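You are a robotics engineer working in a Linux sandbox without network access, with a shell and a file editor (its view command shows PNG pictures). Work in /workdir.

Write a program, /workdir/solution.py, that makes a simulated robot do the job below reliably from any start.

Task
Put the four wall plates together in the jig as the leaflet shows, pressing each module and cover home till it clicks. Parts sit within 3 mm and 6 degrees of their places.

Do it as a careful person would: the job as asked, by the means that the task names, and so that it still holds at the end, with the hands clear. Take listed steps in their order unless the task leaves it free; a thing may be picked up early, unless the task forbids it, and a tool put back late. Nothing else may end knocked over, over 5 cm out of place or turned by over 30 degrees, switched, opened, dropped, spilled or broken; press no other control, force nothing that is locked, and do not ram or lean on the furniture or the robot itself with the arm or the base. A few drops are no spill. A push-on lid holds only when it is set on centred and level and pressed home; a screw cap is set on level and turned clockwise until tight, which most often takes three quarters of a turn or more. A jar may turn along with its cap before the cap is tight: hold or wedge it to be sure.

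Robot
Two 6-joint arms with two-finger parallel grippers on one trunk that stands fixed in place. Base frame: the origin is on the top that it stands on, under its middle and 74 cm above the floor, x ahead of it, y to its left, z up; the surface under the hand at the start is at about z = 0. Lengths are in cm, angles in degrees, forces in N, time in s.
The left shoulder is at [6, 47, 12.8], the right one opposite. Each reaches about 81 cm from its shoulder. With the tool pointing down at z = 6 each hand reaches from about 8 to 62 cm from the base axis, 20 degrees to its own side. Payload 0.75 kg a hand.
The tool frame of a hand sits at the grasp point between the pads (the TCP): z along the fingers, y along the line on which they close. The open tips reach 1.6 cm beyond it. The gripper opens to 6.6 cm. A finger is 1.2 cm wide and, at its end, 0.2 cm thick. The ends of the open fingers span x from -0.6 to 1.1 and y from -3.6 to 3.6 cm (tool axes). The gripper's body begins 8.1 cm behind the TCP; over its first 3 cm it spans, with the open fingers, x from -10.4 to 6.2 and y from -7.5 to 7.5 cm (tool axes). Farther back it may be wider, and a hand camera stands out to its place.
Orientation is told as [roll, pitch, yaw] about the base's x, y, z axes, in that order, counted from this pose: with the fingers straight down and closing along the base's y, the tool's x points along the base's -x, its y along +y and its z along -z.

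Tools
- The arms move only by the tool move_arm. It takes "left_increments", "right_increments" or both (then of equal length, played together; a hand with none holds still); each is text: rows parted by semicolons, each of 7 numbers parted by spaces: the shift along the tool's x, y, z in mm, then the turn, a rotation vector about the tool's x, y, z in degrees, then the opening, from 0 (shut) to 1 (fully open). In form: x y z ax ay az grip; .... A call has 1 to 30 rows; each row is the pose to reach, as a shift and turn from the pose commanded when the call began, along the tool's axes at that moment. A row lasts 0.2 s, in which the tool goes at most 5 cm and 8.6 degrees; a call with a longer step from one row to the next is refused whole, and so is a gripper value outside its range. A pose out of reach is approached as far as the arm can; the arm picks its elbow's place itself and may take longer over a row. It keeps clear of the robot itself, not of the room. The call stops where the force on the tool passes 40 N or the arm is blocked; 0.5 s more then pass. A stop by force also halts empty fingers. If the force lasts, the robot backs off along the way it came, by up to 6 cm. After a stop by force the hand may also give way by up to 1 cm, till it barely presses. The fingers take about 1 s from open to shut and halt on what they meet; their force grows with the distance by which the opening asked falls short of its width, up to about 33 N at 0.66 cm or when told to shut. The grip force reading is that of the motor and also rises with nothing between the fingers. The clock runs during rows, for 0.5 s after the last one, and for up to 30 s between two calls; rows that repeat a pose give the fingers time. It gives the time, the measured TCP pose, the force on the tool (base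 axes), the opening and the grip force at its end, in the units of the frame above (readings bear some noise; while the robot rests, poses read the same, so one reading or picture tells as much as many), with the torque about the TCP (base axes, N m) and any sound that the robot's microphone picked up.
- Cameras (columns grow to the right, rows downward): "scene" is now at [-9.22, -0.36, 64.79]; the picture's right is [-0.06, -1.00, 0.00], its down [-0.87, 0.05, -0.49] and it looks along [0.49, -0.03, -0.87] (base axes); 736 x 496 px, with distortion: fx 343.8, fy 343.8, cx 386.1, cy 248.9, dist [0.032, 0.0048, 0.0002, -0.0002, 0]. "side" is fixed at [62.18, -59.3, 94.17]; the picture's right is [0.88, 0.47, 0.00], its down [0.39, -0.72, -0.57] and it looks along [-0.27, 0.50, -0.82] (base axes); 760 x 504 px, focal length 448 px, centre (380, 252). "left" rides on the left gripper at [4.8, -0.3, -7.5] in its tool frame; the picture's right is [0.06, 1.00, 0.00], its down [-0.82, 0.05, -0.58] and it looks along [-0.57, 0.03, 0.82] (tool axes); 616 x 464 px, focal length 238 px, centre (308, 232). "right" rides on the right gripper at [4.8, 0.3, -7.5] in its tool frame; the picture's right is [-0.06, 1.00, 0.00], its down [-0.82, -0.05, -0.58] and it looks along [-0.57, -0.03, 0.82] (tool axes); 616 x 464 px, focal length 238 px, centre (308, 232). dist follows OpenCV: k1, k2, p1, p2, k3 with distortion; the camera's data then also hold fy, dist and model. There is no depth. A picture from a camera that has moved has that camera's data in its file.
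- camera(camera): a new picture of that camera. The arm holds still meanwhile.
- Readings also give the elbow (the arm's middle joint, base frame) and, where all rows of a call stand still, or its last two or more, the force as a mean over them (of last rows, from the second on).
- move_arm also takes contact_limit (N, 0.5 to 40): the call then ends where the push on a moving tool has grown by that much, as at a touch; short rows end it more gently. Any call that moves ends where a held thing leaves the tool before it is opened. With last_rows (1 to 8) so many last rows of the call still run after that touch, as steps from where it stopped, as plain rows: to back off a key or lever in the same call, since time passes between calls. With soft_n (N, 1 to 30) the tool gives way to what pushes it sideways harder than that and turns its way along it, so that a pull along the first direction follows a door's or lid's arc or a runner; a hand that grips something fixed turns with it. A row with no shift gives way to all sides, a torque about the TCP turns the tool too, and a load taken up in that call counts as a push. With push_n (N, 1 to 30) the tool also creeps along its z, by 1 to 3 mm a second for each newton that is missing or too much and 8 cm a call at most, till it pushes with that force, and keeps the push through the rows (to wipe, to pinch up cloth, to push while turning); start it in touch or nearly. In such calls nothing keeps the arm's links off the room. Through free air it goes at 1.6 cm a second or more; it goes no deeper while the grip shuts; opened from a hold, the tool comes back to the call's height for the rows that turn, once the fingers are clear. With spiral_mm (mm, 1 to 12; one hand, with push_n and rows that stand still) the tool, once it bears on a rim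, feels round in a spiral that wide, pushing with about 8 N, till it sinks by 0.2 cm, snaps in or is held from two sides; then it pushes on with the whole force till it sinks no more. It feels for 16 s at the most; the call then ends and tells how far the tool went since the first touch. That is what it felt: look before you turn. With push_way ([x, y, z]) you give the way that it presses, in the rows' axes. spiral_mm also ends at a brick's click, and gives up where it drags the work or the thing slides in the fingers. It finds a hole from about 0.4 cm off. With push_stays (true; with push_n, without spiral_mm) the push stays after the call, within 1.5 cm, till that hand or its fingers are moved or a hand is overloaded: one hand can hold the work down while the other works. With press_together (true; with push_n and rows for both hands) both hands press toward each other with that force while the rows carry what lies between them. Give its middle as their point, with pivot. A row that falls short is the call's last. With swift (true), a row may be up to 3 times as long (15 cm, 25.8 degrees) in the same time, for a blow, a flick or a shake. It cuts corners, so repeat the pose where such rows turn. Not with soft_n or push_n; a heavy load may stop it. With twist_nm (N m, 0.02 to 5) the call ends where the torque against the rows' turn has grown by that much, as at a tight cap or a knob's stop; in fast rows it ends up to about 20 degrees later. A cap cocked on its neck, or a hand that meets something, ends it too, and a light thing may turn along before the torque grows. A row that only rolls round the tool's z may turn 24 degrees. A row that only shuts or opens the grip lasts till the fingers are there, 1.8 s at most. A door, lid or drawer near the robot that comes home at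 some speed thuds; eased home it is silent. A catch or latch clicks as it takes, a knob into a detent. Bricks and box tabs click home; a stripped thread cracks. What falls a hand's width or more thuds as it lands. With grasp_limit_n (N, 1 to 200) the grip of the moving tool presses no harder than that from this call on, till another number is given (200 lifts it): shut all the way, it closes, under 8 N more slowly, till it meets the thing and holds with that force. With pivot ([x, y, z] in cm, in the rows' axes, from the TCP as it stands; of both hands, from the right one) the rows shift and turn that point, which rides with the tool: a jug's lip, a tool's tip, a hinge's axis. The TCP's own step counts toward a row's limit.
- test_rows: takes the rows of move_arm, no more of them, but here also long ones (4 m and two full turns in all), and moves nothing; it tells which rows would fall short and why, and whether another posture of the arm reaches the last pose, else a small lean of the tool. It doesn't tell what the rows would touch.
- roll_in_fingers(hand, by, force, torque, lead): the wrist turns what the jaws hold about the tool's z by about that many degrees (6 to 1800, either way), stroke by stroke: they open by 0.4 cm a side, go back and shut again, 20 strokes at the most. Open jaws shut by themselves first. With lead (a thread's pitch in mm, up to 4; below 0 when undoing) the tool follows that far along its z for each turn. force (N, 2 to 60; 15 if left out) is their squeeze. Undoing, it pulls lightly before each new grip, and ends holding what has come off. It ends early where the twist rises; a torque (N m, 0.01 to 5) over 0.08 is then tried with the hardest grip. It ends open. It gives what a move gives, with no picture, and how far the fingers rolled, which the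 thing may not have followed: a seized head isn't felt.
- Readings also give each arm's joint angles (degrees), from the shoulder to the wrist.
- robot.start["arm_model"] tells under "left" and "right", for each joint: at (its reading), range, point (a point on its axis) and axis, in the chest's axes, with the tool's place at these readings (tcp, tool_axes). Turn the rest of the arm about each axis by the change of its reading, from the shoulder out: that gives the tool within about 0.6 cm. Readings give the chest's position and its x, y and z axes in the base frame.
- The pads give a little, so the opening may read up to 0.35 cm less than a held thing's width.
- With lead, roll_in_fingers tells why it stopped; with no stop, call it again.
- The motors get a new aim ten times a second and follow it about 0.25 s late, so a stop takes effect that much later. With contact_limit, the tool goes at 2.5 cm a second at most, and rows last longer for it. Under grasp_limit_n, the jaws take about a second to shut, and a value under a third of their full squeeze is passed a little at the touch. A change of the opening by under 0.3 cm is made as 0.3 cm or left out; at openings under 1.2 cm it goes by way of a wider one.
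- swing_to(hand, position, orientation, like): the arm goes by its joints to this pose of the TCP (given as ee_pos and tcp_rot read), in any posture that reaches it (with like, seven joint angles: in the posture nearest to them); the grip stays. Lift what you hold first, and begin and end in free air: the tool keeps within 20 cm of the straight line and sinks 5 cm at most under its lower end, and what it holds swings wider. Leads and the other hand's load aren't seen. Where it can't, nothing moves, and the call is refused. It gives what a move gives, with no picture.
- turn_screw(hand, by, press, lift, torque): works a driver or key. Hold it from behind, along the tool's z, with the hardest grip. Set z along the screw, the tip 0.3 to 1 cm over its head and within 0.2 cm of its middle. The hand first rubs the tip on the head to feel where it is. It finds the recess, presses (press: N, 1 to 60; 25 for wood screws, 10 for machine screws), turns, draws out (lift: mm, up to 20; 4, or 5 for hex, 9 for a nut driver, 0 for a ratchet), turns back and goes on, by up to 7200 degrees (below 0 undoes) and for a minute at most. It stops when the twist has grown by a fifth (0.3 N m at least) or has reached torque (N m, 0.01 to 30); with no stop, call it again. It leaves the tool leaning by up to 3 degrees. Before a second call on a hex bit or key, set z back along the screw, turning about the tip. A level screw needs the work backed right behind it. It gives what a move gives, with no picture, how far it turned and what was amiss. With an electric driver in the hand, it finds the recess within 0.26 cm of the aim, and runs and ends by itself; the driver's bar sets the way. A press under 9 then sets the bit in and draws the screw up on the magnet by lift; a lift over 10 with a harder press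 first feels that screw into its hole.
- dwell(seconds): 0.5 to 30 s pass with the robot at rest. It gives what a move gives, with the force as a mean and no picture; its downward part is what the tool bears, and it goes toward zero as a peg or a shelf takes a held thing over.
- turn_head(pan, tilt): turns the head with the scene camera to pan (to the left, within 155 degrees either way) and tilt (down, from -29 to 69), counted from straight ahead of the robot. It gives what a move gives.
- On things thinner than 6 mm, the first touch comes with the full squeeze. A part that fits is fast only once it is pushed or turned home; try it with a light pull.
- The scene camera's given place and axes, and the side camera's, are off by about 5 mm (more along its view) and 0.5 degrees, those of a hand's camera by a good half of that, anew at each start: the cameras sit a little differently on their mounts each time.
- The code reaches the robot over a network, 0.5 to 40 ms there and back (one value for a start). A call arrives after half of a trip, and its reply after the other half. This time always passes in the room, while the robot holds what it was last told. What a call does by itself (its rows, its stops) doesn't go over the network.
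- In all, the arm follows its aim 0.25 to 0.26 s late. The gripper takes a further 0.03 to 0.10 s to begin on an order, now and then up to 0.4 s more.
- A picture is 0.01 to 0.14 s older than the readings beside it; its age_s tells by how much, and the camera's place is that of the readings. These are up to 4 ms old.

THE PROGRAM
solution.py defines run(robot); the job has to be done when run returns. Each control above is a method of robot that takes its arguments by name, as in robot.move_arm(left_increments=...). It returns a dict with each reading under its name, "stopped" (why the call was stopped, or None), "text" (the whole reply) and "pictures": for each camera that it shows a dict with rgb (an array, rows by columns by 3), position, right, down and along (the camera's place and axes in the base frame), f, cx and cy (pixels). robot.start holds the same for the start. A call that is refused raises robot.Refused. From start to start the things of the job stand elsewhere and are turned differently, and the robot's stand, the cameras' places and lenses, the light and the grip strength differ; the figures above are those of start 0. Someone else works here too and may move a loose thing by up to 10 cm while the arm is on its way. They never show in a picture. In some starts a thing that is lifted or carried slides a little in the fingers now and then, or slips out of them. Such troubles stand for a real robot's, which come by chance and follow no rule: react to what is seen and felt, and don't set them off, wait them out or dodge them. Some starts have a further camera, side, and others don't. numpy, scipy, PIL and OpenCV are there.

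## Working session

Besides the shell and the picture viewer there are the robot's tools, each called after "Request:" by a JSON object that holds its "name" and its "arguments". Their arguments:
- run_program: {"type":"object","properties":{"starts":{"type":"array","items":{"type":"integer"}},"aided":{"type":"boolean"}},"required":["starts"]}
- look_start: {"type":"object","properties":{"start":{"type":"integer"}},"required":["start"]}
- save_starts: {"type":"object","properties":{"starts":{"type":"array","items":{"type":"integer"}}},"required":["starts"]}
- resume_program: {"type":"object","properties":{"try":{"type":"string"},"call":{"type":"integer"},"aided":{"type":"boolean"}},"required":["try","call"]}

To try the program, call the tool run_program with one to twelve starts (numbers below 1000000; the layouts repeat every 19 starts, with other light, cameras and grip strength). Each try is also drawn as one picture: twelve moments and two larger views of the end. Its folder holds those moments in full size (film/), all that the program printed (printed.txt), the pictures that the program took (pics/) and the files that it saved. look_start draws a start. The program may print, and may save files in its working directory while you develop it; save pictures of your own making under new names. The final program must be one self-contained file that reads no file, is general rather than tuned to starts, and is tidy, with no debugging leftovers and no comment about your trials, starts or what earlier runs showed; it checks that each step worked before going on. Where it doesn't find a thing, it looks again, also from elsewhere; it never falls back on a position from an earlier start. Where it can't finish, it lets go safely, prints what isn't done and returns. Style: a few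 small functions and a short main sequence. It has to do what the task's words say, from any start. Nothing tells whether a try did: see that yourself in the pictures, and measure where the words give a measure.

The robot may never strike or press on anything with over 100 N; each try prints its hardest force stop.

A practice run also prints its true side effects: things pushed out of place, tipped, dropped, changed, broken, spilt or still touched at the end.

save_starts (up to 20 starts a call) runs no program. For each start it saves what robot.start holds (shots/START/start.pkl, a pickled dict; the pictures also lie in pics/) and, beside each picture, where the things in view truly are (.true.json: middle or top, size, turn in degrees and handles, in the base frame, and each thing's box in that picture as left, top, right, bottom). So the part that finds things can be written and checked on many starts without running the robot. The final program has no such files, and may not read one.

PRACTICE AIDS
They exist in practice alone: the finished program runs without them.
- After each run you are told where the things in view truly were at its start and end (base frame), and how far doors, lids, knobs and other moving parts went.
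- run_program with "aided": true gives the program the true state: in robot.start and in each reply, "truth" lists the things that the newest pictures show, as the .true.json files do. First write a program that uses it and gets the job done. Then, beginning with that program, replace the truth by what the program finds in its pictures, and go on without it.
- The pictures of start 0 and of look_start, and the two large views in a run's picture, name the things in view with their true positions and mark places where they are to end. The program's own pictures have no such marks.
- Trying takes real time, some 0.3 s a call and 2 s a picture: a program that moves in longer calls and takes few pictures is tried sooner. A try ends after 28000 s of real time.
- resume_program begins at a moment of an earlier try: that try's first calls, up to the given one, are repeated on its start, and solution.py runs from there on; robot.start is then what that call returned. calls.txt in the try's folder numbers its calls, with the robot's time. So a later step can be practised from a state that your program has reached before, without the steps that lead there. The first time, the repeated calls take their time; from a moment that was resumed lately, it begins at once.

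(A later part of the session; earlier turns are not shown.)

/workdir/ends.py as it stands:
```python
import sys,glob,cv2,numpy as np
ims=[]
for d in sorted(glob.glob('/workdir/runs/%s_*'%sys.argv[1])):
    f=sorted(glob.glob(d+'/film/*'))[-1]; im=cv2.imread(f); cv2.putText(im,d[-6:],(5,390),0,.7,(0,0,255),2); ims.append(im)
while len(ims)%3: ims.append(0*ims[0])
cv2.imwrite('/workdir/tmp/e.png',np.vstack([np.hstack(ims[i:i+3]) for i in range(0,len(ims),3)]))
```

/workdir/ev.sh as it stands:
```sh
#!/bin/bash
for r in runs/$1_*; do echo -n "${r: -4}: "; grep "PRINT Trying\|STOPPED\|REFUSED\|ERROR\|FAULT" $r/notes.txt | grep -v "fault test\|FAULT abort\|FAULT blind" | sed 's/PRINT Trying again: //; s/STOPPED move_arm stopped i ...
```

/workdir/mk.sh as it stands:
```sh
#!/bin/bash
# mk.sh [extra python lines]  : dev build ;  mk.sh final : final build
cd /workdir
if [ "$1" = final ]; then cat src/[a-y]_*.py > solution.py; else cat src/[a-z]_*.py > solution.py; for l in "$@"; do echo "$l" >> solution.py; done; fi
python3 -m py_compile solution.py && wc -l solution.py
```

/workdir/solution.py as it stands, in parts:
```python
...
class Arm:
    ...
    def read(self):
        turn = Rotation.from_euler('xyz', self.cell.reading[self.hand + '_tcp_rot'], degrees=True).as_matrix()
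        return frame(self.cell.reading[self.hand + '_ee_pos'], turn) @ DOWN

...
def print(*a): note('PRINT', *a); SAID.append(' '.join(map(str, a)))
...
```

Request:
{"name": "run_program", "arguments": {"starts": [7607,7608,7609,7610,7611,7612,7613,7614,7615,7616,7617,7618], "aided": false}}

```text
start 7607: the program ran to its end; ended at 1395 s after 909 calls; force stops 0; side effects: none; picture: runs/019_start7607/film.png
truly, at the start (base frame, cm): grey module frame middle [12.8, 30.5, 1.0], turned 72.0 degrees; orange module frame middle [38.5, 23.5, 1.0], turned -5.0 degrees; teal module frame middle [24.3, 19.2, 1.0], turned 15.0 degrees; purple module frame middle [37.4, 40.9, 1.0], turned -12.0 degrees; white switch module middle [35.2, -28.5, 1.1], turned -84.0 degrees; red bell module middle [49.4, -23.8, 1.1], turned -92.0 degrees; white switch module middle [42.6, 4.1, 1.1], turned 176.0 degrees; white cover plate middle [46.3, -35.9, 1.8], turned -90.0 degrees; yellow dimmer module middle [41.2, -17.3, 2.0], turned -70.0 degrees; black socket module middle [46.7, -10.7, 1.1], turned 148.0 degrees; yellow dimmer module middle [22.2, -31.0, 1.1], turned 88.0 degrees; green cover plate middle [31.5, -36.5, 1.8], turned -90.0 degrees; black socket module middle [47.2, 21.0, 1.1], turned -87.0 degrees; white switch module middle [49.1, -0.7, 1.1], turned 45.0 degrees; black socket module middle [45.3, 12.1, 1.1], turned -59.0 degrees; blue cover plate middle [46.5, -45.0, 1.8], turned -91.0 degrees
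truly, at the end (base frame, cm): grey module frame middle [30.1, 6.2, 2.2], turned 90.0 degrees; orange module frame middle [30.0, -2.2, 2.2], turned 90.0 degrees; purple module frame middle [30.1, -19.2, 2.2], turned -90.0 degrees; white switch module middle [32.4, -19.2, 2.8], turned -90.0 degrees; red bell module middle [30.1, 6.2, 2.8], turned 90.0 degrees; white switch module middle [32.4, 6.1, 2.8], turned 90.0 degrees; white cover plate middle [30.1, 6.2, 3.1], turned 90.0 degrees; yellow dimmer module middle [32.3, -2.2, 3.1], turned -90.0 degrees; black socket module middle [32.4, -10.6, 2.6], turned -90.0 degrees; yellow dimmer module middle [27.7, -2.3, 3.1], turned 90.0 degrees; green cover plate middle [30.0, -2.2, 3.1], turned 90.0 degrees; black socket module middle [27.8, -10.6, 2.6], turned 90.0 degrees; white switch module middle [27.8, 6.1, 2.8], turned 90.0 degrees; black socket module middle [30.0, -2.2, 2.6], turned 91.0 degrees; blue cover plate middle [30.1, -10.7, 3.1], turned -90.0 degrees; white switch module middle [27.8, -19.1, 2.8], turned -90.0 degrees
1 prints; All four wall plates are together. | seated 20 calls 909 sim 1395 real 2241 cpu 129

start 7608: the program ran to its end; ended at 1284 s after 847 calls; force stops 0; side effects: none; picture: runs/019_start7608/film.png
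truly, at the start (base frame, cm): grey module frame middle [12.9, 28.2, 1.0], turned -90.0 degrees; orange module frame middle [47.1, 22.4, 1.0], turned -90.0 degrees; teal module frame middle [13.2, 11.3, 1.0], turned -145.0 degrees; purple module frame middle [32.9, 38.8, 1.0], turned 31.0 degrees; white switch module middle [48.6, -16.9, 1.1], turned -80.0 degrees; red bell module middle [44.4, -58.0, 1.1], turned -47.0 degrees; white switch module middle [38.7, 14.7, 1.1], turned -60.0 degrees; white cover plate middle [46.3, -28.7, 1.2], turned -170.0 degrees; yellow dimmer module middle [36.7, -27.1, 1.1], turned -177.0 degrees; black socket module middle [38.8, -3.4, 1.1], turned 83.0 degrees; yellow dimmer module middle [40.2, -16.4, 1.1], turned -27.0 degrees; green cover plate middle [14.7, -25.9, 0.6], turned 74.0 degrees; black socket module middle [48.5, 12.4, 1.1], turned -115.0 degrees; white switch module middle [49.6, 4.4, 1.7], turned -86.0 degrees; black socket module middle [31.2, 20.9, 1.1], turned -115.0 degrees; blue cover plate middle [46.5, -45.7, 1.8], turned -90.0 degrees
truly, at the end (base frame, cm): grey module frame middle [30.1, 6.2, 2.2], turned -90.0 degrees; orange module frame middle [30.0, -2.2, 2.2], turned 90.0 degrees; teal module frame middle [29.9, -10.7, 2.2], turned 90.0 degrees; purple module frame middle [30.1, -19.2, 2.2], turned -90.0 degrees; white switch module middle [32.4, -19.1, 2.8], turned 90.0 degrees; red bell module middle [30.1, 6.1, 2.8], turned -90.0 degrees; white switch module middle [32.4, 6.1, 2.8], turned 90.0 degrees; white cover plate middle [30.1, 6.2, 3.1], turned -90.0 degrees; yellow dimmer module middle [27.7, -2.3, 3.1], turned 91.0 degrees; black socket module middle [30.0, -2.2, 2.6], turned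 90.0 degrees; yellow dimmer module middle [32.3, -2.2, 3.1], turned 90.0 degrees; green cover plate middle [30.0, -2.2, 3.1], turned -90.0 degrees; black socket module middle [30.1, -19.2, 2.7], turned 90.0 degrees; white switch module middle [27.8, -19.2, 2.8], turned 90.0 degrees; black socket module middle [27.6, -10.7, 2.6], turned 91.0 degrees; blue cover plate middle [29.9, -10.7, 3.1], turned -90.0 degrees
1 prints; All four wall plates are together. | seated 20 calls 847 sim 1284 real 2195 cpu 121

start 7609: the program ran to its end; ended at 1202 s after 790 calls; force stops 0; side effects: none; picture: runs/019_start7609/film.png
truly, at the start (base frame, cm): grey module frame middle [29.1, 39.0, 1.0], turned -22.0 degrees; orange module frame middle [39.6, 27.2, 1.0], turned 150.0 degrees; teal module frame middle [24.0, 29.3, 1.0], turned -92.0 degrees; purple module frame middle [39.6, 41.3, 1.0], turned -5.0 degrees; white switch module middle [45.5, -8.1, 1.7], turned -97.0 degrees; red bell module middle [36.5, -4.8, 1.1], turned -178.0 degrees; white switch module middle [29.5, 20.5, 1.1], turned 69.0 degrees; white cover plate middle [40.7, -29.1, 1.8], turned -85.0 degrees; yellow dimmer module middle [36.8, -20.5, 1.1], turned 75.0 degrees; black socket module middle [40.7, 16.9, 1.1], turned 174.0 degrees; yellow dimmer module middle [35.6, -11.7, 2.0], turned -102.0 degrees; green cover plate middle [9.7, -31.0, 0.6], turned -95.0 degrees; black socket module middle [12.1, 23.8, 1.1], turned 66.0 degrees; white switch module middle [36.9, 1.0, 1.7], turned -107.0 degrees; black socket module middle [36.6, 7.9, 1.1], turned 178.0 degrees; blue cover plate middle [38.4, -46.4, 1.2], turned -171.0 degrees
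truly, at the end (base frame, cm): grey module frame middle [25.0, 11.2, 2.2], turned 90.0 degrees; orange module frame middle [25.1, 2.7, 2.2], turned -90.0 degrees; teal module frame middle [25.1, -5.7, 2.2], turned 90.0 degrees; purple module frame middle [25.1, -14.2, 2.2], turned 90.0 degrees; white switch module middle [22.8, -14.2, 2.8], turned 90.0 degrees; red bell module middle [25.0, 11.1, 2.8], turned 90.0 degrees; white switch module middle [27.3, 11.1, 2.9], turned 90.0 degrees; white cover plate middle [25.0, 11.2, 3.1], turned -90.0 degrees; yellow dimmer module middle [22.8, 2.6, 3.1], turned -90.0 degrees; black socket module middle [25.1, 2.6, 2.6], turned 90.0 degrees; yellow dimmer module middle [27.4, 2.7, 3.1], turned 90.0 degrees; green cover plate middle [25.1, 2.7, 3.1], turned 90.0 degrees; black socket module middle [22.8, -5.6, 2.7], turned -89.0 degrees; white switch module middle [25.1, -5.7, 2.8], turned 90.0 degrees; black socket module middle [27.4, -5.7, 2.6], turned 90.0 degrees; blue cover plate middle [25.1, -5.7, 3.1], turned -90.0 degrees
1 prints; All four wall plates are together. | seated 20 calls 790 sim 1202 real 1934 cpu 103

start 7610: the program ran to its end; ended at 1333 s after 885 calls; force stops 0; side effects: none; picture: runs/019_start7610/film.png
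truly, at the start (base frame, cm): grey module frame middle [22.9, 37.0, 1.0], turned -62.0 degrees; orange module frame middle [37.8, 43.6, 1.0], turned 107.0 degrees; teal module frame middle [23.4, 24.5, 1.0], turned 139.0 degrees; purple module frame middle [45.4, 27.1, 1.0], turned -122.0 degrees; white switch module middle [39.8, -14.2, 1.1], turned 54.0 degrees; red bell module middle [40.7, -6.0, 1.1], turned 86.0 degrees; white switch module middle [44.0, 9.6, 1.1], turned 109.0 degrees; white cover plate middle [46.4, -30.5, 1.8], turned -92.0 degrees; yellow dimmer module middle [34.3, -22.7, 1.1], turned 7.0 degrees; black socket module middle [18.3, -19.8, 1.1], turned 112.0 degrees; yellow dimmer module middle [18.1, -29.9, 1.1], turned 94.0 degrees; green cover plate middle [21.8, -36.5, 1.3], turned -91.0 degrees; black socket module middle [40.7, 0.4, 1.1], turned 80.0 degrees; white switch module middle [33.5, 26.4, 1.1], turned -177.0 degrees; black socket module middle [49.1, 46.3, 1.1], turned 94.0 degrees; blue cover plate middle [46.5, -41.8, 1.8], turned 84.0 degrees
truly, at the end (base frame, cm): grey module frame middle [30.0, 11.2, 2.2], turned -90.0 degrees; orange module frame middle [30.1, 2.8, 2.2], turned -90.0 degrees; teal module frame middle [30.1, -5.7, 2.2], turned 90.0 degrees; purple module frame middle [30.1, -14.2, 2.2], turned 90.0 degrees; white switch module middle [32.4, -14.2, 2.8], turned 90.0 degrees; red bell module middle [30.0, 11.2, 2.9], turned -90.0 degrees; white switch module middle [32.3, 11.2, 2.8], turned -90.0 degrees; white cover plate middle [30.0, 11.2, 3.1], turned -90.0 degrees; yellow dimmer module middle [32.4, 2.8, 3.1], turned 91.0 degrees; black socket module middle [30.1, -14.2, 2.7], turned -89.0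 degrees; yellow dimmer module middle [27.8, 2.8, 3.1], turned 90.0 degrees; green cover plate middle [30.1, 2.8, 3.1], turned 90.0 degrees; black socket module middle [32.4, -5.7, 2.6], turned -90.0 degrees; white switch module middle [27.7, 11.2, 2.8], turned 90.0 degrees; black socket module middle [27.8, -5.7, 2.6], turned -90.0 degrees; blue cover plate middle [30.1, -5.7, 3.1], turned 90.0 degrees
1 prints; All four wall plates are together. | seated 20 calls 885 sim 1333 real 2252 cpu 121

start 7611: the program ran to its end; ended at 1298 s after 877 calls; force stops 0; side effects: none; picture: runs/019_start7611/film.png
truly, at the start (base frame, cm): grey module frame middle [37.2, 45.1, 1.0], turned 139.0 degrees; orange module frame middle [46.3, 23.1, 1.0], turned -97.0 degrees; teal module frame middle [24.4, 24.5, 1.0], turned -16.0 degrees; purple module frame middle [44.7, 32.7, 1.0], turned -84.0 degrees; white switch module middle [24.1, -27.9, 1.1], turned 59.0 degrees; red bell module middle [32.3, -27.8, 1.1], turned 28.0 degrees; white switch module middle [49.9, -20.6, 1.1], turned -92.0 degrees; white cover plate middle [46.6, -35.3, 1.8], turned -94.0 degrees; yellow dimmer module middle [46.7, -10.8, 1.1], turned -131.0 degrees; black socket module middle [35.3, 16.1, 1.1], turned -64.0 degrees; yellow dimmer module middle [43.1, -27.1, 1.1], turned -122.0 degrees; green cover plate middle [31.5, -36.5, 1.8], turned -90.0 degrees; black socket module middle [45.7, 13.8, 1.1], turned 105.0 degrees; white switch module middle [37.2, 23.7, 1.1], turned 82.0 degrees; black socket module middle [50.8, 44.5, 1.1], turned 18.0 degrees; blue cover plate middle [39.4, -50.3, 1.8], turned -138.0 degrees
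truly, at the end (base frame, cm): grey module frame middle [30.0, 6.2, 2.2], turned -90.0 degrees; orange module frame middle [30.1, -2.2, 2.2], turned -90.0 degrees; teal module frame middle [30.1, -10.7, 2.2], turned 90.0 degrees; purple module frame middle [30.0, -19.2, 2.2], turned -90.0 degrees; white switch module middle [32.3, -19.1, 2.9], turned 90.0 degrees; red bell module middle [30.0, 6.2, 2.8], turned 90.0 degrees; white switch module middle [30.1, -10.6, 2.8], turned -90.0 degrees; white cover plate middle [30.0, 6.2, 3.1], turned 90.0 degrees; yellow dimmer module middle [32.4, -2.2, 3.1], turned 90.0 degrees; black socket module middle [30.1, -2.2, 2.6], turned -89.0 degrees; yellow dimmer module middle [27.8, -2.2, 3.1], turned -89.0 degrees; green cover plate middle [30.1, -2.2, 3.1], turned -89.0 degrees; black socket module middle [30.0, -19.1, 2.7], turned 90.0 degrees; white switch module middle [27.7, 6.2, 2.8], turned 90.0 degrees; black socket module middle [27.8, -10.6, 2.7], turned 90.0 degrees; blue cover plate middle [30.1, -10.7, 3.1], turned -90.0 degrees
1 prints; All four wall plates are together. | seated 20 calls 877 sim 1298 real 2052 cpu 120

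start 7612: the program ran to its end; ended at 1421 s after 921 calls; force stops 0; side effects: none; picture: runs/019_start7612/film.png
truly, at the start (base frame, cm): grey module frame middle [30.0, 34.7, 1.0], turned 108.0 degrees; orange module frame middle [43.1, 30.8, 1.0], turned -89.0 degrees; teal module frame middle [10.0, 13.4, 1.0], turned -125.0 degrees; purple module frame middle [37.9, 49.8, 1.0], turned 79.0 degrees; white switch module middle [45.6, 23.4, 1.1], turned -153.0 degrees; red bell module middle [21.7, -17.1, 1.1], turned 68.0 degrees; white switch module middle [49.8, -5.1, 1.1], turned 77.0 degrees; white cover plate middle [46.8, -28.3, 1.8], turned -90.0 degrees; yellow dimmer module middle [39.8, 5.9, 1.1], turned 5.0 degrees; black socket module middle [48.7, 17.0, 1.1], turned 16.0 degrees; yellow dimmer module middle [42.4, -6.0, 1.1], turned -171.0 degrees; green cover plate middle [23.8, -26.1, 1.4], turned -93.0 degrees; black socket module middle [29.7, 25.8, 1.1], turned -66.0 degrees; white switch module middle [42.1, 39.0, 1.1], turned -55.0 degrees; black socket module middle [41.2, 15.7, 1.1], turned -33.0 degrees; blue cover plate middle [40.4, -45.2, 1.2], turned -9.0 degrees
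truly, at the end (base frame, cm): grey module frame middle [30.1, 16.2, 2.2], turned 90.0 degrees; orange module frame middle [29.9, 7.8, 2.2], turned -90.0 degrees; teal module frame middle [30.0, -0.7, 2.2], turned -90.0 degrees; purple module frame middle [30.0, -9.2, 2.2], turned -90.0 degrees; white switch module middle [32.4, 16.2, 2.8], turned 90.0 degrees; red bell module middle [30.1, 16.2, 2.8], turned -90.0 degrees; white switch module middle [27.7, -9.1, 2.8], turned -90.0 degrees; white cover plate middle [30.1, 16.2, 3.1], turned 90.0 degrees; yellow dimmer module middle [32.2, 7.8, 3.1], turned 90.0 degrees; black socket module middle [30.0, -9.2, 2.6], turned -90.0 degrees; yellow dimmer module middle [27.6, 7.8, 3.1], turned 90.0 degrees; green cover plate middle [29.9, 7.8, 3.1], turned -90.0 degrees; black socket module middle [27.7, -0.7, 2.6], turned 90.0 degrees; white switch module middle [27.8, 16.2, 2.9], turned 90.0 degrees; black socket module middle [29.9, 7.7, 2.6], turned 90.0 degrees; blue cover plate middle [30.0, -0.7, 3.1], turned -90.0 degrees
2 prints; Trying again: the socket is not where it was.; All four wall plates are together. | seated 20 calls 921 sim 1421 real 2248 cpu 148

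start 7613: the program ran to its end; ended at 1468 s after 933 calls; force stops 0; side effects: none; picture: runs/019_start7613/film.png
truly, at the start (base frame, cm): grey module frame middle [20.5, 40.0, 1.0], turned 142.0 degrees; orange module frame middle [46.8, 33.4, 1.0], turned -9.0 degrees; teal module frame middle [26.9, 25.7, 1.0], turned -92.0 degrees; purple module frame middle [32.5, 48.0, 1.0], turned 82.0 degrees; white switch module middle [24.5, -17.7, 1.1], turned 100.0 degrees; red bell module middle [40.4, -9.1, 1.1], turned 83.0 degrees; white switch module middle [49.1, 22.6, 1.1], turned -100.0 degrees; white cover plate middle [34.5, -47.1, 0.6], turned 55.0 degrees; yellow dimmer module middle [47.6, -12.5, 1.1], turned -178.0 degrees; black socket module middle [40.3, 6.9, 1.6], turned -99.0 degrees; yellow dimmer module middle [41.3, 18.5, 1.1], turned 100.0 degrees; green cover plate middle [15.0, -21.4, 0.6], turned -78.0 degrees; black socket module middle [48.8, 15.8, 1.1], turned 141.0 degrees; white switch module middle [46.8, 6.7, 1.1], turned -88.0 degrees; black socket module middle [35.6, 27.4, 1.1], turned -85.0 degrees; blue cover plate middle [46.5, -35.7, 1.8], turned -90.0 degrees
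truly, at the end (base frame, cm): grey module frame middle [30.1, 16.3, 2.2], turned 90.0 degrees; orange module frame middle [29.9, 7.7, 2.2], turned 90.0 degrees; teal module frame middle [30.1, -0.7, 2.2], turned -90.0 degrees; purple module frame middle [30.1, -9.2, 2.2], turned -90.0 degrees; white switch module middle [27.8, -9.2, 2.8], turned -90.0 degrees; red bell module middle [30.1, 16.3, 2.8], turned -90.0 degrees; white switch module middle [27.8, 16.3, 2.8], turned 90.0 degrees; white cover plate middle [30.1, 16.3, 3.1], turned -90.0 degrees; yellow dimmer module middle [27.6, 7.7, 3.1], turned -90.0 degrees; black socket module middle [32.4, -0.7, 2.6], turned 90.0 degrees; yellow dimmer module middle [32.2, 7.7, 3.1], turned -90.0 degrees; green cover plate middle [29.9, 7.7, 3.1], turned 90.0 degrees; black socket module middle [27.8, -0.7, 2.6], turned -90.0 degrees; white switch module middle [32.4, 16.3, 2.8], turned 90.0 degrees; black socket module middle [29.9, 7.7, 2.6], turned 90.0 degrees; blue cover plate middle [30.1, -0.7, 3.1], turned 90.0 degrees
1 prints; All four wall plates are together. | seated 20 calls 933 sim 1468 real 2322 cpu 138

start 7614: the program ran to its end; ended at 1478 s after 957 calls; force stops 0; side effects: none; picture: runs/019_start7614/film.png
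truly, at the start (base frame, cm): grey module frame middle [32.4, 44.3, 1.0], turned -92.0 degrees; orange module frame middle [47.0, 24.2, 1.0], turned -90.0 degrees; teal module frame middle [35.7, 18.1, 1.0], turned -153.0 degrees; purple module frame middle [39.3, 34.1, 1.0], turned -28.0 degrees; white switch module middle [48.9, -22.8, 1.1], turned 78.0 degrees; red bell module middle [40.2, -26.0, 1.1], turned 137.0 degrees; white switch module middle [40.9, -17.9, 1.1], turned 108.0 degrees; white cover plate middle [46.5, -36.5, 1.8], turned -90.0 degrees; yellow dimmer module middle [47.7, 13.8, 1.1], turned 87.0 degrees; black socket module middle [13.1, 11.8, 1.1], turned -30.0 degrees; yellow dimmer module middle [17.2, -26.2, 1.1], turned 178.0 degrees; green cover plate middle [29.4, -35.8, 1.8], turned 55.0 degrees; black socket module middle [26.7, 34.7, 1.1], turned -179.0 degrees; white switch module middle [21.9, 25.1, 1.1], turned -5.0 degrees; black socket module middle [47.8, 45.3, 1.1], turned 31.0 degrees; blue cover plate middle [40.0, -50.3, 1.8], turned -49.0 degrees
truly, at the end (base frame, cm): grey module frame middle [30.1, 6.2, 2.2], turned -90.0 degrees; orange module frame middle [30.1, -2.2, 2.2], turned 90.0 degrees; teal module frame middle [30.0, -10.7, 2.2], turned 90.0 degrees; purple module frame middle [30.0, -19.2, 2.2], turned -90.0 degrees; white switch module middle [27.7, -19.1, 2.8], turned -90.0 degrees; red bell module middle [30.1, 6.1, 2.9], turned 90.0 degrees; white switch module middle [32.3, -19.1, 2.8], turned 90.0 degrees; white cover plate middle [30.1, 6.2, 3.1], turned -90.0 degrees; yellow dimmer module middle [32.4, -2.3, 3.1], turned 90.0 degrees; black socket module middle [30.1, -2.3, 2.6], turned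 89.0 degrees; yellow dimmer module middle [27.8, -2.2, 3.1], turned 90.0 degrees; green cover plate middle [30.1, -2.2, 3.1], turned -90.0 degrees; black socket module middle [30.0, -19.2, 2.7], turned -89.0 degrees; white switch module middle [27.8, 6.1, 2.8], turned -90.0 degrees; black socket module middle [27.7, -10.7, 2.6], turned -90.0 degrees; blue cover plate middle [30.0, -10.7, 3.1], turned -90.0 degrees
2 prints; Trying again: the teal is not where it was.; All four wall plates are together. | seated 20 calls 957 sim 1478 real 2318 cpu 154

start 7615: the program ran to its end; ended at 1601 s after 992 calls; force stops 0; side effects: none; picture: runs/019_start7615/film.png
truly, at the start (base frame, cm): grey module frame middle [27.6, 46.5, 1.0], turned 29.0 degrees; orange module frame middle [42.3, 16.1, 1.0], turned 4.0 degrees; teal module frame middle [15.6, 27.3, 1.0], turned 99.0 degrees; purple module frame middle [39.9, 46.7, 1.0], turned 36.0 degrees; white switch module middle [32.5, -26.8, 1.1], turned -55.0 degrees; red bell module middle [50.1, -20.4, 1.1], turned 84.0 degrees; white switch module middle [48.2, 28.3, 1.1], turned 67.0 degrees; white cover plate middle [46.7, -28.2, 1.8], turned -92.0 degrees; yellow dimmer module middle [45.2, -6.3, 1.1], turned -154.0 degrees; black socket module middle [40.2, 29.6, 1.1], turned 76.0 degrees; yellow dimmer module middle [40.9, 3.6, 1.1], turned -20.0 degrees; green cover plate middle [16.0, -22.4, 0.6], turned -2.0 degrees; black socket module middle [12.4, 5.7, 1.1], turned 142.0 degrees; white switch module middle [21.6, 35.8, 1.1], turned -51.0 degrees; black socket module middle [50.0, 8.8, 1.1], turned 5.0 degrees; blue cover plate middle [45.2, -40.7, 1.8], turned -99.0 degrees
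truly, at the end (base frame, cm): grey module frame middle [30.1, 11.2, 2.2], turned 90.0 degrees; orange module frame middle [30.0, 2.8, 2.2], turned 90.0 degrees; teal module frame middle [30.0, -5.8, 2.2], turned 90.0 degrees; purple module frame middle [30.0, -14.3, 2.2], turned -90.0 degrees; white switch module middle [32.3, -14.3, 2.8], turned -90.0 degrees; red bell module middle [30.1, 11.2, 2.8], turned -90.0 degrees; white switch module middle [27.7, -14.3, 2.8], turned -90.0 degrees; white cover plate middle [30.1, 11.2, 3.1], turned -90.0 degrees; yellow dimmer module middle [27.7, 2.8, 3.1], turned -90.0 degrees; black socket module middle [27.7, -5.8, 2.6], turned 90.0 degrees; yellow dimmer module middle [32.3, 2.8, 3.1], turned -90.0 degrees; green cover plate middle [30.0, 2.8, 3.1], turned 90.0 degrees; black socket module middle [30.0, 2.8, 2.6], turned 90.0 degrees; white switch module middle [27.8, 11.1, 2.8], turned 90.0 degrees; black socket module middle [32.3, -5.8, 2.6], turned 90.0 degrees; blue cover plate middle [30.0, -5.8, 3.1], turned -90.0 degrees
2 prints; Trying again: the dimmer is not where it was.; All four wall plates are together. | seated 20 calls 992 sim 1601 real 2647 cpu 167

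start 7616: the program ran to its end; ended at 1408 s after 943 calls; force stops 0; side effects: none; picture: runs/019_start7616/film.png
truly, at the start (base frame, cm): grey module frame middle [24.8, 48.1, 1.0], turned 62.0 degrees; orange module frame middle [45.8, 31.7, 1.0], turned -90.0 degrees; teal module frame middle [32.1, 36.1, 1.0], turned -86.0 degrees; purple module frame middle [37.3, 45.8, 1.0], turned -65.0 degrees; white switch module middle [49.6, -16.0, 1.1], turned -91.0 degrees; red bell module middle [44.9, -1.6, 1.1], turned 90.0 degrees; white switch module middle [13.7, 21.4, 1.1], turned -75.0 degrees; white cover plate middle [45.1, -28.2, 1.8], turned 154.0 degrees; yellow dimmer module middle [48.0, 9.0, 1.1], turned 132.0 degrees; black socket module middle [23.7, 28.2, 1.1], turned 96.0 degrees; yellow dimmer module middle [14.9, -3.3, 1.1], turned 121.0 degrees; green cover plate middle [24.2, -29.8, 1.5], turned -83.0 degrees; black socket module middle [42.2, 23.5, 1.1], turned 27.0 degrees; white switch module middle [43.7, 16.5, 1.1], turned 115.0 degrees; black socket module middle [41.3, 5.7, 1.1], turned 173.0 degrees; blue cover plate middle [45.3, -47.8, 0.6], turned -89.0 degrees
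truly, at the end (base frame, cm): grey module frame middle [30.1, 16.2, 2.2], turned 90.0 degrees; orange module frame middle [30.1, 7.7, 2.2], turned -90.0 degrees; teal module frame middle [30.1, -0.7, 2.2], turned -90.0 degrees; purple module frame middle [30.0, -9.2, 2.2], turned -90.0 degrees; white switch module middle [30.1, -0.7, 2.8], turned -89.0 degrees; red bell module middle [30.1, 16.2, 2.8], turned -90.0 degrees; white switch module middle [27.8, 16.2, 2.8], turned -90.0 degrees; white cover plate middle [30.1, 16.2, 3.1], turned -90.0 degrees; yellow dimmer module middle [32.4, 7.7, 3.1], turned 90.0 degrees; black socket module middle [27.8, -0.8, 2.6], turned -89.0 degrees; yellow dimmer module middle [27.8, 7.6, 3.1], turned -90.0 degrees; green cover plate middle [30.1, 7.7, 3.1], turned -90.0 degrees; black socket module middle [30.1, 7.6, 2.6], turned -90.0 degrees; white switch module middle [32.4, 16.1, 2.8], turned -90.0 degrees; black socket module middle [32.4, -0.7, 2.6], turned -90.0 degrees; blue cover plate middle [30.1, -0.7, 3.1], turned -89.0 degrees
1 prints; All four wall plates are together. | seated 20 calls 943 sim 1408 real 2247 cpu 145

start 7617: the program ran to its end; ended at 1338 s after 880 calls; force stops 0; side effects: none; picture: runs/019_start7617/film.png
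truly, at the start (base frame, cm): grey module frame middle [33.1, 40.7, 1.0], turned -70.0 degrees; orange module frame middle [49.9, 45.7, 1.0], turned 87.0 degrees; teal module frame middle [23.1, 25.1, 1.0], turned -120.0 degrees; purple module frame middle [38.4, 28.2, 1.0], turned -23.0 degrees; white switch module middle [41.9, -6.5, 1.1], turned -85.0 degrees; red bell module middle [46.9, -15.3, 1.1], turned -112.0 degrees; white switch module middle [41.0, 0.1, 1.1], turned -155.0 degrees; white cover plate middle [46.9, -34.9, 1.8], turned -90.0 degrees; yellow dimmer module middle [21.4, -26.6, 1.1], turned 103.0 degrees; black socket module middle [49.0, -1.2, 1.1], turned -6.0 degrees; yellow dimmer module middle [14.8, -32.3, 1.1], turned 178.0 degrees; green cover plate middle [35.6, -32.7, 1.2], turned -14.0 degrees; black socket module middle [49.7, 20.4, 1.1], turned 62.0 degrees; white switch module middle [14.7, 3.8, 1.1], turned -141.0 degrees; black socket module middle [35.2, 16.4, 1.1], turned -90.0 degrees; blue cover plate middle [43.2, -59.9, 0.6], turned 155.0 degrees
truly, at the end (base frame, cm): grey module frame middle [30.1, 6.2, 2.2], turned 90.0 degrees; orange module frame middle [30.1, -2.2, 2.2], turned 90.0 degrees; teal module frame middle [30.1, -10.7, 2.2], turned -90.0 degrees; purple module frame middle [30.1, -19.2, 2.2], turned 90.0 degrees; white switch module middle [32.4, -19.2, 2.8], turned 90.0 degrees; red bell module middle [30.1, 6.2, 2.8], turned 90.0 degrees; white switch module middle [32.4, 6.2, 2.8], turned 90.0 degrees; white cover plate middle [30.1, 6.2, 3.1], turned 90.0 degrees; yellow dimmer module middle [32.4, -2.2, 3.1], turned -90.0 degrees; black socket module middle [30.1, -19.2, 2.6], turned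 90.0 degrees; yellow dimmer module middle [27.8, -2.2, 3.1], turned -90.0 degrees; green cover plate middle [30.1, -2.2, 3.1], turned -90.0 degrees; black socket module middle [27.8, -10.7, 2.6], turned 90.0 degrees; white switch module middle [30.1, -10.7, 2.8], turned 90.0 degrees; black socket module middle [30.1, -2.2, 2.6], turned -90.0 degrees; blue cover plate middle [30.1, -10.7, 3.1], turned -90.0 degrees
1 prints; All four wall plates are together. | seated 20 calls 880 sim 1338 real 2160 cpu 143

start 7618: the program ran to its end; ended at 1429 s after 869 calls; force stops 0; side effects: none; picture: runs/019_start7618/film.png
truly, at the start (base frame, cm): grey module frame middle [28.6, 36.7, 1.0], turned -125.0 degrees; orange module frame middle [42.1, 16.4, 1.0], turned -26.0 degrees; teal module frame middle [12.1, 15.8, 1.0], turned 146.0 degrees; purple module frame middle [43.0, 42.3, 1.0], turned 46.0 degrees; white switch module middle [47.0, -10.4, 1.7], turned -90.0 degrees; red bell module middle [49.3, -24.4, 1.1], turned 91.0 degrees; white switch module middle [39.8, 5.5, 1.7], turned -91.0 degrees; white cover plate middle [46.0, -33.2, 1.8], turned 109.0 degrees; yellow dimmer module middle [40.8, -5.8, 1.1], turned -40.0 degrees; black socket module middle [12.2, -14.3, 1.1], turned 165.0 degrees; yellow dimmer module middle [41.5, -13.2, 1.1], turned 150.0 degrees; green cover plate middle [27.1, -35.7, 1.8], turned 62.0 degrees; black socket module middle [33.0, 26.5, 1.1], turned 4.0 degrees; white switch module middle [48.1, 5.4, 1.7], turned -88.0 degrees; black socket module middle [41.9, 32.5, 1.1], turned 173.0 degrees; blue cover plate middle [40.6, -57.9, 0.6], turned -27.0 degrees
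truly, at the end (base frame, cm): grey module frame middle [30.0, 6.2, 2.2], turned -90.0 degrees; orange module frame middle [30.1, -2.2, 2.2], turned -90.0 degrees; teal module frame middle [30.0, -10.7, 2.2], turned 90.0 degrees; purple module frame middle [30.1, -19.2, 2.2], turned -90.0 degrees; white switch module middle [32.4, -19.1, 2.8], turned -89.0 degrees; red bell module middle [30.0, 6.2, 2.8], turned -90.0 degrees; white switch module middle [32.3, 6.2, 2.8], turned -90.0 degrees; white cover plate middle [30.0, 6.2, 3.1], turned 89.0 degrees; yellow dimmer module middle [32.4, -2.2, 3.1], turned -90.0 degrees; black socket module middle [30.1, -2.3, 2.6], turned 90.0 degrees; yellow dimmer module middle [27.8, -2.3, 3.1], turned -89.0 degrees; green cover plate middle [30.1, -2.2, 3.1], turned 90.0 degrees; black socket module middle [30.1, -19.1, 2.7], turned 90.0 degrees; white switch module middle [27.7, 6.2, 2.8], turned -90.0 degrees; black socket module middle [27.7, -10.6, 2.6], turned 90.0 degrees; blue cover plate middle [30.0, -10.7, 3.1], turned 90.0 degrees
2 prints; Trying again: the white is not where it was.; All four wall plates are together. | seated 20 calls 869 sim 1429 real 2457 cpu 266
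```

```bash
cd /workdir; cp -r src src_019; python3 ends.py 019; python3 /tmp/in1.py 019 | tail; ./ev.sh 019; grep -c "heard: snap" runs/019_*/notes.txt | tr '\n' ' '; grep -h "TEXT" runs/019_*/notes.txt | cut -d' ' -f3- | sort | uniq -c | sort -rn | head
```

```text
frame 48 descents [ 0 48] servo [15 18  9  6] pre [0.05 0.09 0.1 ]
module 144 descents [  0 142   2] servo [68 38 23 15] pre [0.06 0.11 0.19]
cover 48 descents [ 0 46  2] servo [14 19  7  8] pre [0.06 0.14 0.19]
019_start7610 416 module 2 3 [0.08 0.02 0.07] [ 0.03  0.07 -1.79]
019_start7611 786 cover 2 3 [-0.16  0.06  0.12] [-0.11 -0.1  -0.84]
019_start7615 903 cover 2 3 [-0.08  0.12  0.13] [ 0.02 -0.02 -0.84]
019_start7618 367 module 2 2 [ 0.03 -0.04  0.02] [ 0.01  0.02 -1.94]
7607: 
7608: 
7609: 
7610: 
7611: 
7612: 264 socket gone.|

7613: 
7614: 100 teal gone.|

7615: 240 dimmer gone.|

7616: 
7617: 
7618: 720 white gone.|

runs/019_start7607/notes.txt:16 runs/019_start7608/notes.txt:16 runs/019_start7609/notes.txt:16 runs/019_start7610/notes.txt:16 runs/019_start7611/notes.txt:16 runs/019_start7612/notes.txt:16 runs/019_start7613/notes.txt:16 runs/019_start7614/notes.txt:16 runs/019_start7615/notes.txt:16 runs/019_start7616/notes.txt:16 runs/019_start7617/notes.txt:16 runs/019_start7618/notes.txt:16     192 heard: snap
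```

View /workdir/tmp/e.png

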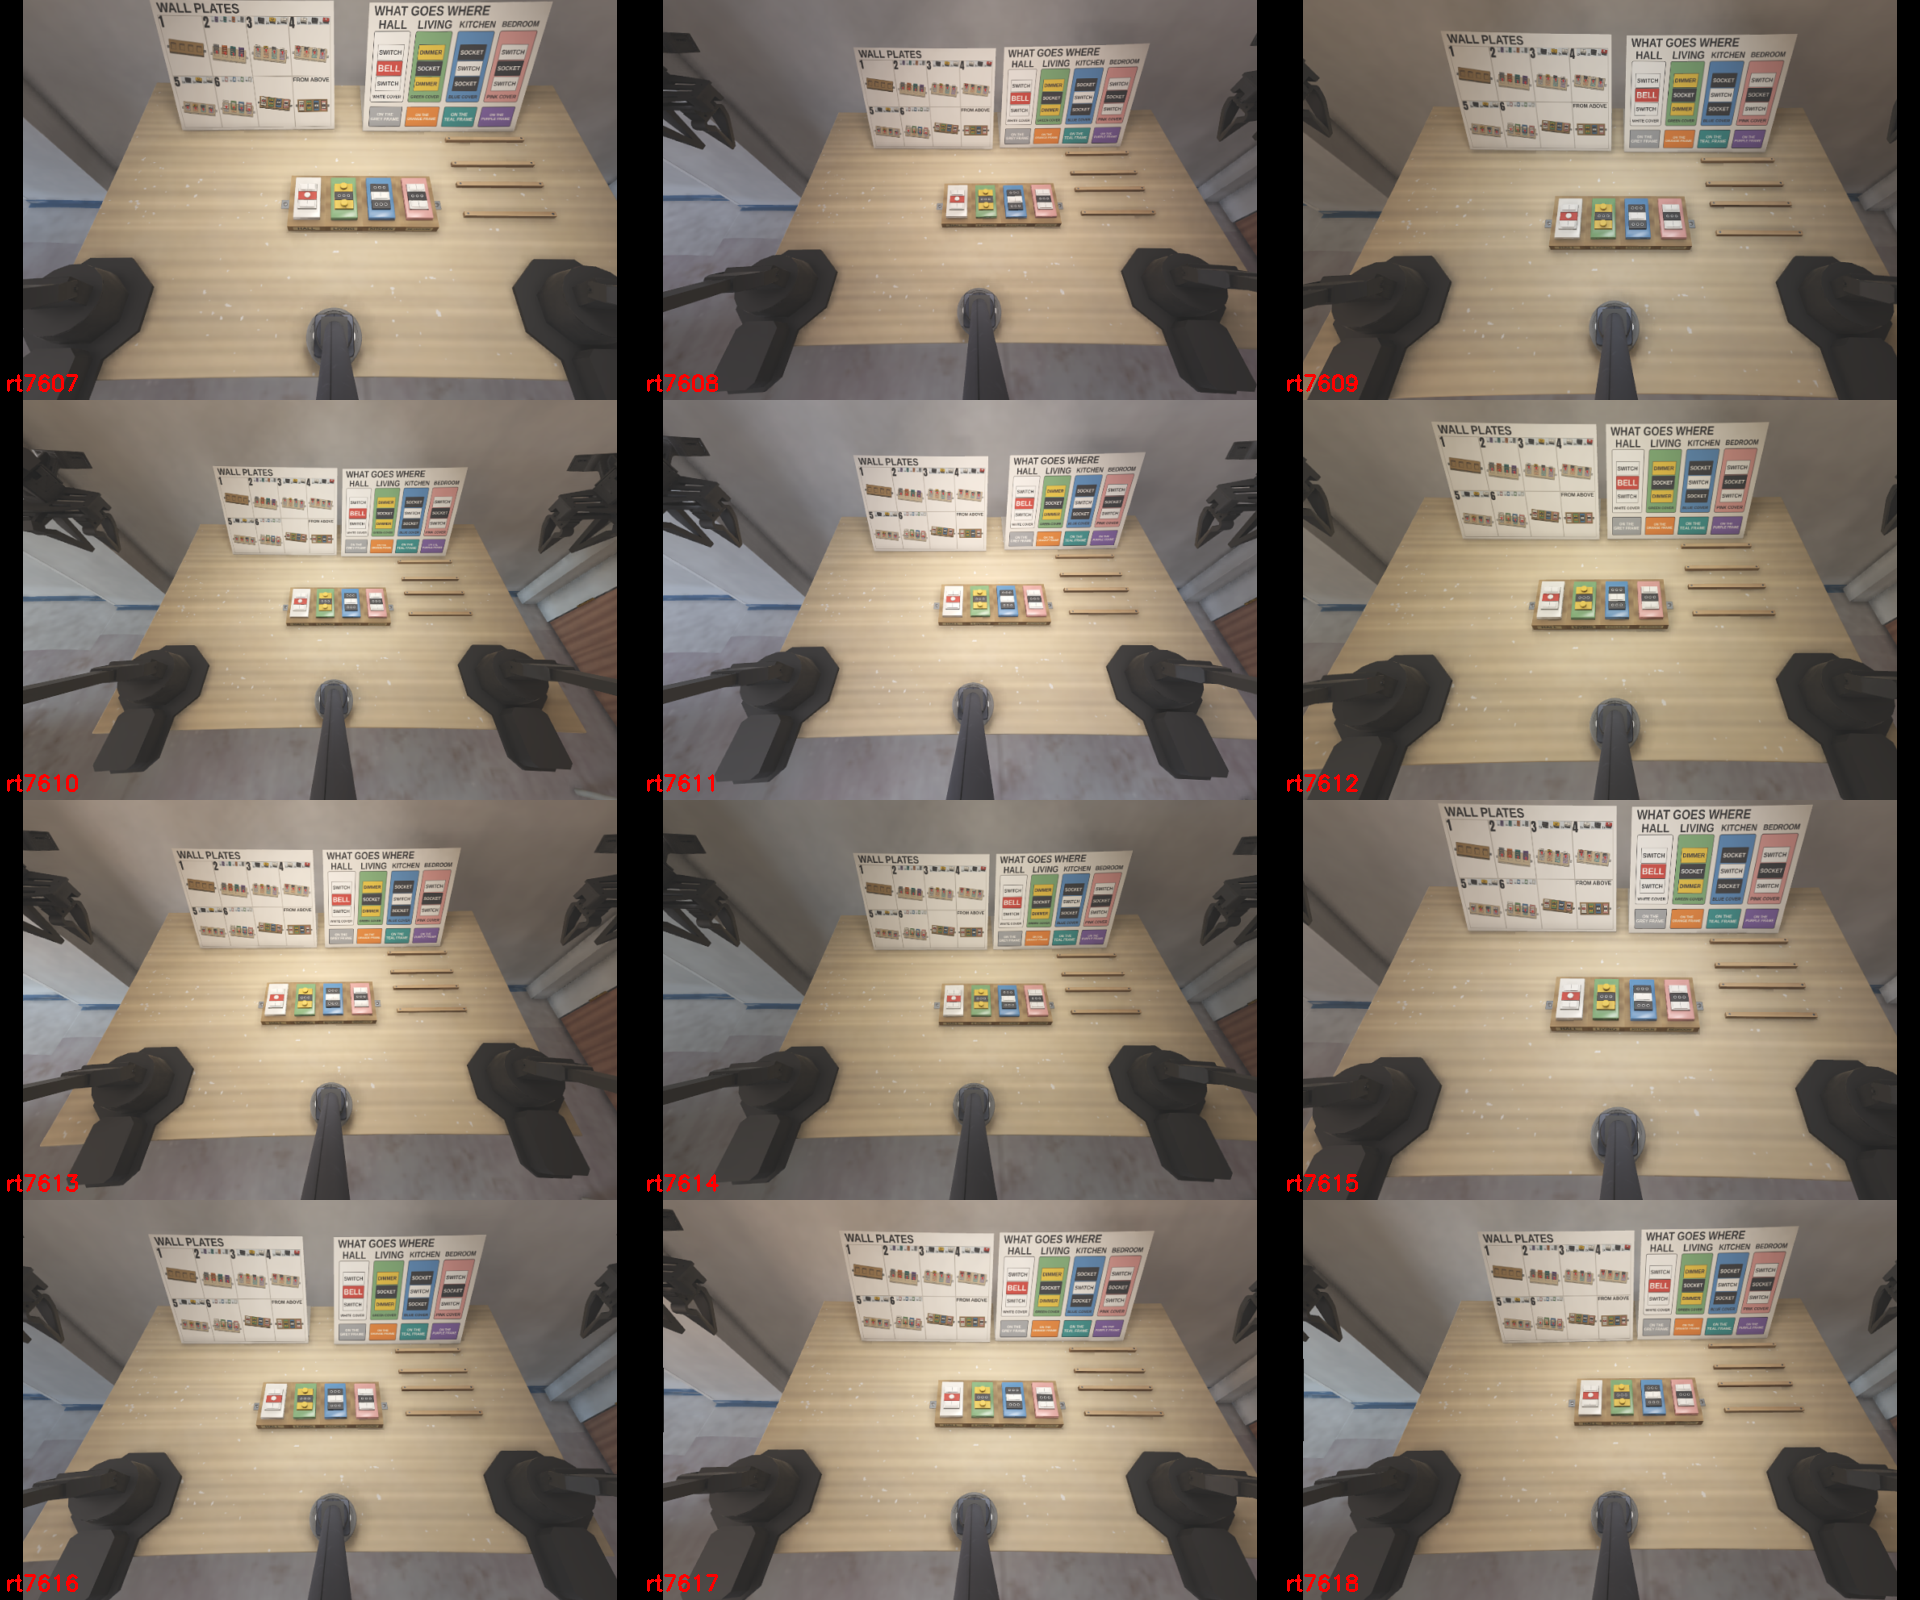

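```bash
cd /workdir && for p in 7612:264 7614:100 7615:240 7618:720; do r=${p%:*}; n=${p#*:}; echo "== $r"; awk -v n=$n '$1>=n-14 && $1<=n+12' runs/019_start$r/notes.txt | grep -v "slide\|width\|done\|travel\|SETBACK" | cut -c1-170; done
```

```text
== 7612
250 held dimmer top 5.66 grade 1.56 w 4.08 grasp [-0.1  -0.01 -0.03 -0.41  2.4   0.02]
256   push 8 miss [-0.06 -0.02 -0.63] F [1.7, -2.0, 16.3]
257 TEXT heard: snap
257   push 22 miss [-0.05 -0.09 -0.14] F [0.9, -0.4, 19.2]
258 ===== ('socket', 2, 0)
260 survey 14 loose 6 seated t 375.9
261 plan socket [41.26 15.58  0.97] left cost 4.4 w 4.18 open 4.8 tilt 20 [  43.     10.87    0.     -0.     -0.   -105.  ] ()
264 hunt 1 [ 40.75  16.19   1.95  10.71 113.85 126.55] grade 0.12
264 hunt 17 [ 40.52  16.26   2.24  21.56 123.6  114.85] grade 0.10
264 PRINT Trying again: the socket is not where it was.
269 look_into False
271 survey 14 loose 6 seated t 402.9
272 plan socket [ 46.62 -17.53   1.04] right cost 0.4 w 4.18 open 5.4 tilt 20 [43.   10.87  0.    0.    0.   90.  ] ()
276 plan socket [ 46.67 -17.54   1.09] right cost -0.6 w 4.18 open 5.4 tilt 20 [43.   10.87  0.    0.    0.   90.  ] ()
== 7614
89 held teal top 5.41 grade 1.80 w 5.09 grasp [  0.94  -0.01   0.2    0.08 -29.85   0.06]
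91   swing left to [ 15.56 -14.02   3.64] miss [0.13 0.01 0.13]
92 held teal top 4.39 grade 1.76 w 5.09 grasp [  0.94  -0.01   0.2    0.07 -29.93   0.01]
96 plan teal [ 15.5  -14.09   1.  ] right cost 0.1 w 5.2 open 6.4 tilt 0 final ()
100 hunt 1 [ 12.29 -15.07   2.16  38.36  79.39 108.41] grade -0.02
100 hunt 17 [  13.65  -14.76    3.97   -8.64  -96.04 -115.86] grade 0.17
100 PRINT Trying again: the teal is not where it was.
104 look_into False
106 survey 18 loose 2 seated t 162.9
108 plan teal [  8.3  -14.62   1.  ] right cost 1.2 w 5.2 open 6.4 tilt 40 [ 29.85 -15.09   2.4    0.     0.     0.  ] ()
111 plan teal [  8.27 -14.78   0.86] right cost 0.2 w 5.2 open 6.4 tilt 40 [ 15.5  -16.59   0.     0.     0.    30.  ] ()
== 7615
227 held switch top 5.09 grade 1.66 w 4.08 grasp [-0.15 -0.    0.08 -0.23  2.35 -0.17]
232   push 8 miss [-0.1  -0.03 -0.56] F [1.6, -0.8, 15.9]
233 TEXT heard: snap
233   push 22 miss [-0.11 -0.04 -0.03] F [5.4, -4.2, 20.1]
234 ===== ('dimmer', 1, 0)
236 survey 15 loose 5 seated t 370.0
237 plan dimmer [40.61  3.24  1.02] right cost 4.4 w 4.18 open 4.8 tilt 20 [43.   10.73  0.    0.    0.   90.  ] ()
240 hunt 1 [  38.85    2.45    3.97   -0.1  -179.45    3.19] grade -0.36
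240 hunt 17 [  38.94    3.09    4.14   -1.37 -168.53   -1.52] grade -0.16
240 PRINT Trying again: the dimmer is not where it was.
246 look_into False
248 survey 15 loose 5 seated t 418.5
249 plan dimmer [45.6  -1.24  1.08] right cost 0.6 w 4.18 open 5.4 tilt 30 [43.    8.23  0.    0.    0.   90.  ] ()
== 7618
707 held switch top 6.87 grade 1.49 w 4.08 grasp [ 0.03 -0.    0.13  0.18 -1.08  0.06]
707 seat ('switch', 3, 2) [ 0.08 -0.03 -0.02 -0.06  0.05  0.35]
709 held switch top 4.99 grade 1.50 w 4.08 grasp [-0.04 -0.    0.13  0.08  1.69  0.06]
714 TEXT heard: snap
714   push 8 miss [-0.03  0.05 -0.05] F [0.1, -0.1, 10.5]
715 ===== ('white', 0, 0)
717 survey 4 loose 16 seated t 1114.3
718 plan white [ 46.84 -33.55   1.7 ] right cost 1.0 w 6 open 6.6 tilt 30 [ 15.5   13.02   0.     0.     0.   120.  ] ()
720 hunt 1 [ 46.52 -33.54   1.08   0.48   0.24  18.75] grade 1.15
720 hunt 17 [ 46.52 -33.54   1.08   0.48   0.24  18.75] grade 1.15
720 PRINT Trying again: the white is not where it was.
725 look_into False
727 survey 4 loose 16 seated t 1164.3
728 plan white [ 46.81 -33.56   1.7 ] right cost 1.0 w 6 open 6.6 tilt 31 [ 15.5   13.02   0.     0.     0.   120.  ] ()
730 hunt 1 [ 45.95 -33.7    1.07   0.56   0.39  18.8 ] grade 1.29
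730 hunt 17 [ 45.95 -33.7    1.07   0.56   0.39  18.8 ] grade 1.29
731 plan white [ 45.95 -33.71   1.67] right cost -0.1 w 6 open 6.6 tilt 30 [ 15.5   13.02   0.     0.     0.   120.  ] ()
```

```bash
cd /workdir && ./mk.sh final && python3 - <<'E'
import ast,re,collections
s=open('solution.py').read(); t=ast.parse(s)
words=collections.Counter(re.findall(r'[A-Za-z_]\w*',s))
defs=set()
for n in ast.walk(t):
    if isinstance(n,(ast.FunctionDef,ast.ClassDef)): defs.add(n.name)
    if isinstance(n,ast.Name) and isinstance(n.ctx,ast.Store): defs.add(n.id)
    if isinstance(n,ast.Attribute) and isinstance(n.ctx,ast.Store): defs.add(n.attr)
    if isinstance(n,ast.alias): defs.add(n.asname or n.name)
print('once',[d for d in defs if words[d]<2])
for f in ast.walk(t):
    if isinstance(f,ast.FunctionDef):
        loads={n.id for n in ast.walk(f) if isinstance(n,ast.Name) and isinstance(n.ctx,ast.Load)}
        st={n.id for n in ast.walk(f) if isinstance(n,ast.Name) and isinstance(n.ctx,ast.Store)}|{a.arg for a in f.args.args}
        u=st-loads-{'_','self'}
        if u: print(f.name,u)
F=[(f.end_lineno-f.lineno+1,f.name) for f in ast.walk(t) if isinstance(f,ast.FunctionDef)]
print(len(F),sorted(F)[::-1][:10])
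L=s.split('\n'); print(max(map(len,L)),sum(len(l)>120 for l in L),sum(len(l)>132 for l in L))
E
grep -n "#" solution.py
```

```text
1614 solution.py
once ['wrap']
175 [(29, 'find_parts'), (25, 'picks_of'), (24, 'refine'), (21, 'deliver'), (20, 'search'), (20, 'plans'), (19, 'look_closely'), (19, 'look_at_held'), (18, 'survey'), (18, 'sight_jig')]
143 46 12
12:# What the leaflet shows, from left to right: frame, modules from far to near, cover.
19:# ---------------------------------------------------------------- poses
79:# ---------------------------------------------------------------- arm geometry
84:WAIST_LIMIT = 75.5      # toward the trunk
159:# ---------------------------------------------------------------- shapes of the things
162:FLANGE = 1.2          # height of a frame's flange above its bottom
290:# Brightness and two hue measures of each paint against the table's wood: on a lit top, and on a side.
307:# ---------------------------------------------------------------- pictures
394:            if self.near:       # the hand throws its shadow, into which the wood may shine
521:# ---------------------------------------------------------------- the hands
555:TROUBLES = Setback, ValueError, IndexError, cv2.error       # the latter come of pictures that make no sense
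701:# ---------------------------------------------------------------- finding the parts
703:# The ways in which each kind can rest, the usual ones first.
875:# ---------------------------------------------------------------- planning a pick and a place
877:HANDLING = 7        # the cost of setting a part down and taking it again
878:BRUSHING = 18       # the cost of touching a loose neighbour
1112:# ---------------------------------------------------------------- the robot and what it knows of the table
1114:# Where the left hand looks at the jig from to learn its own errors: x, y, z, pitch, yaw.
1117:# Where it looks from for a part that the head's camera does not show: x, y, yaw.
1131:        self.ghosts, self.tried = [], []        # sightings and picks that came to nothing
1132:        self.wary = False                       # after a setback a part may lie in any way
1277:# ---------------------------------------------------------------- handling a part
1279:# Heights over its seat: where a part begins to go in, and the most that it stands proud before it is pressed.
1282:CLEAR = .5      # the least grade of a fit that is believed
1553:        cell.ghosts += [part] * (part.shape.kind == 'cover')        # a module would take its frame along if it were lifted
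```

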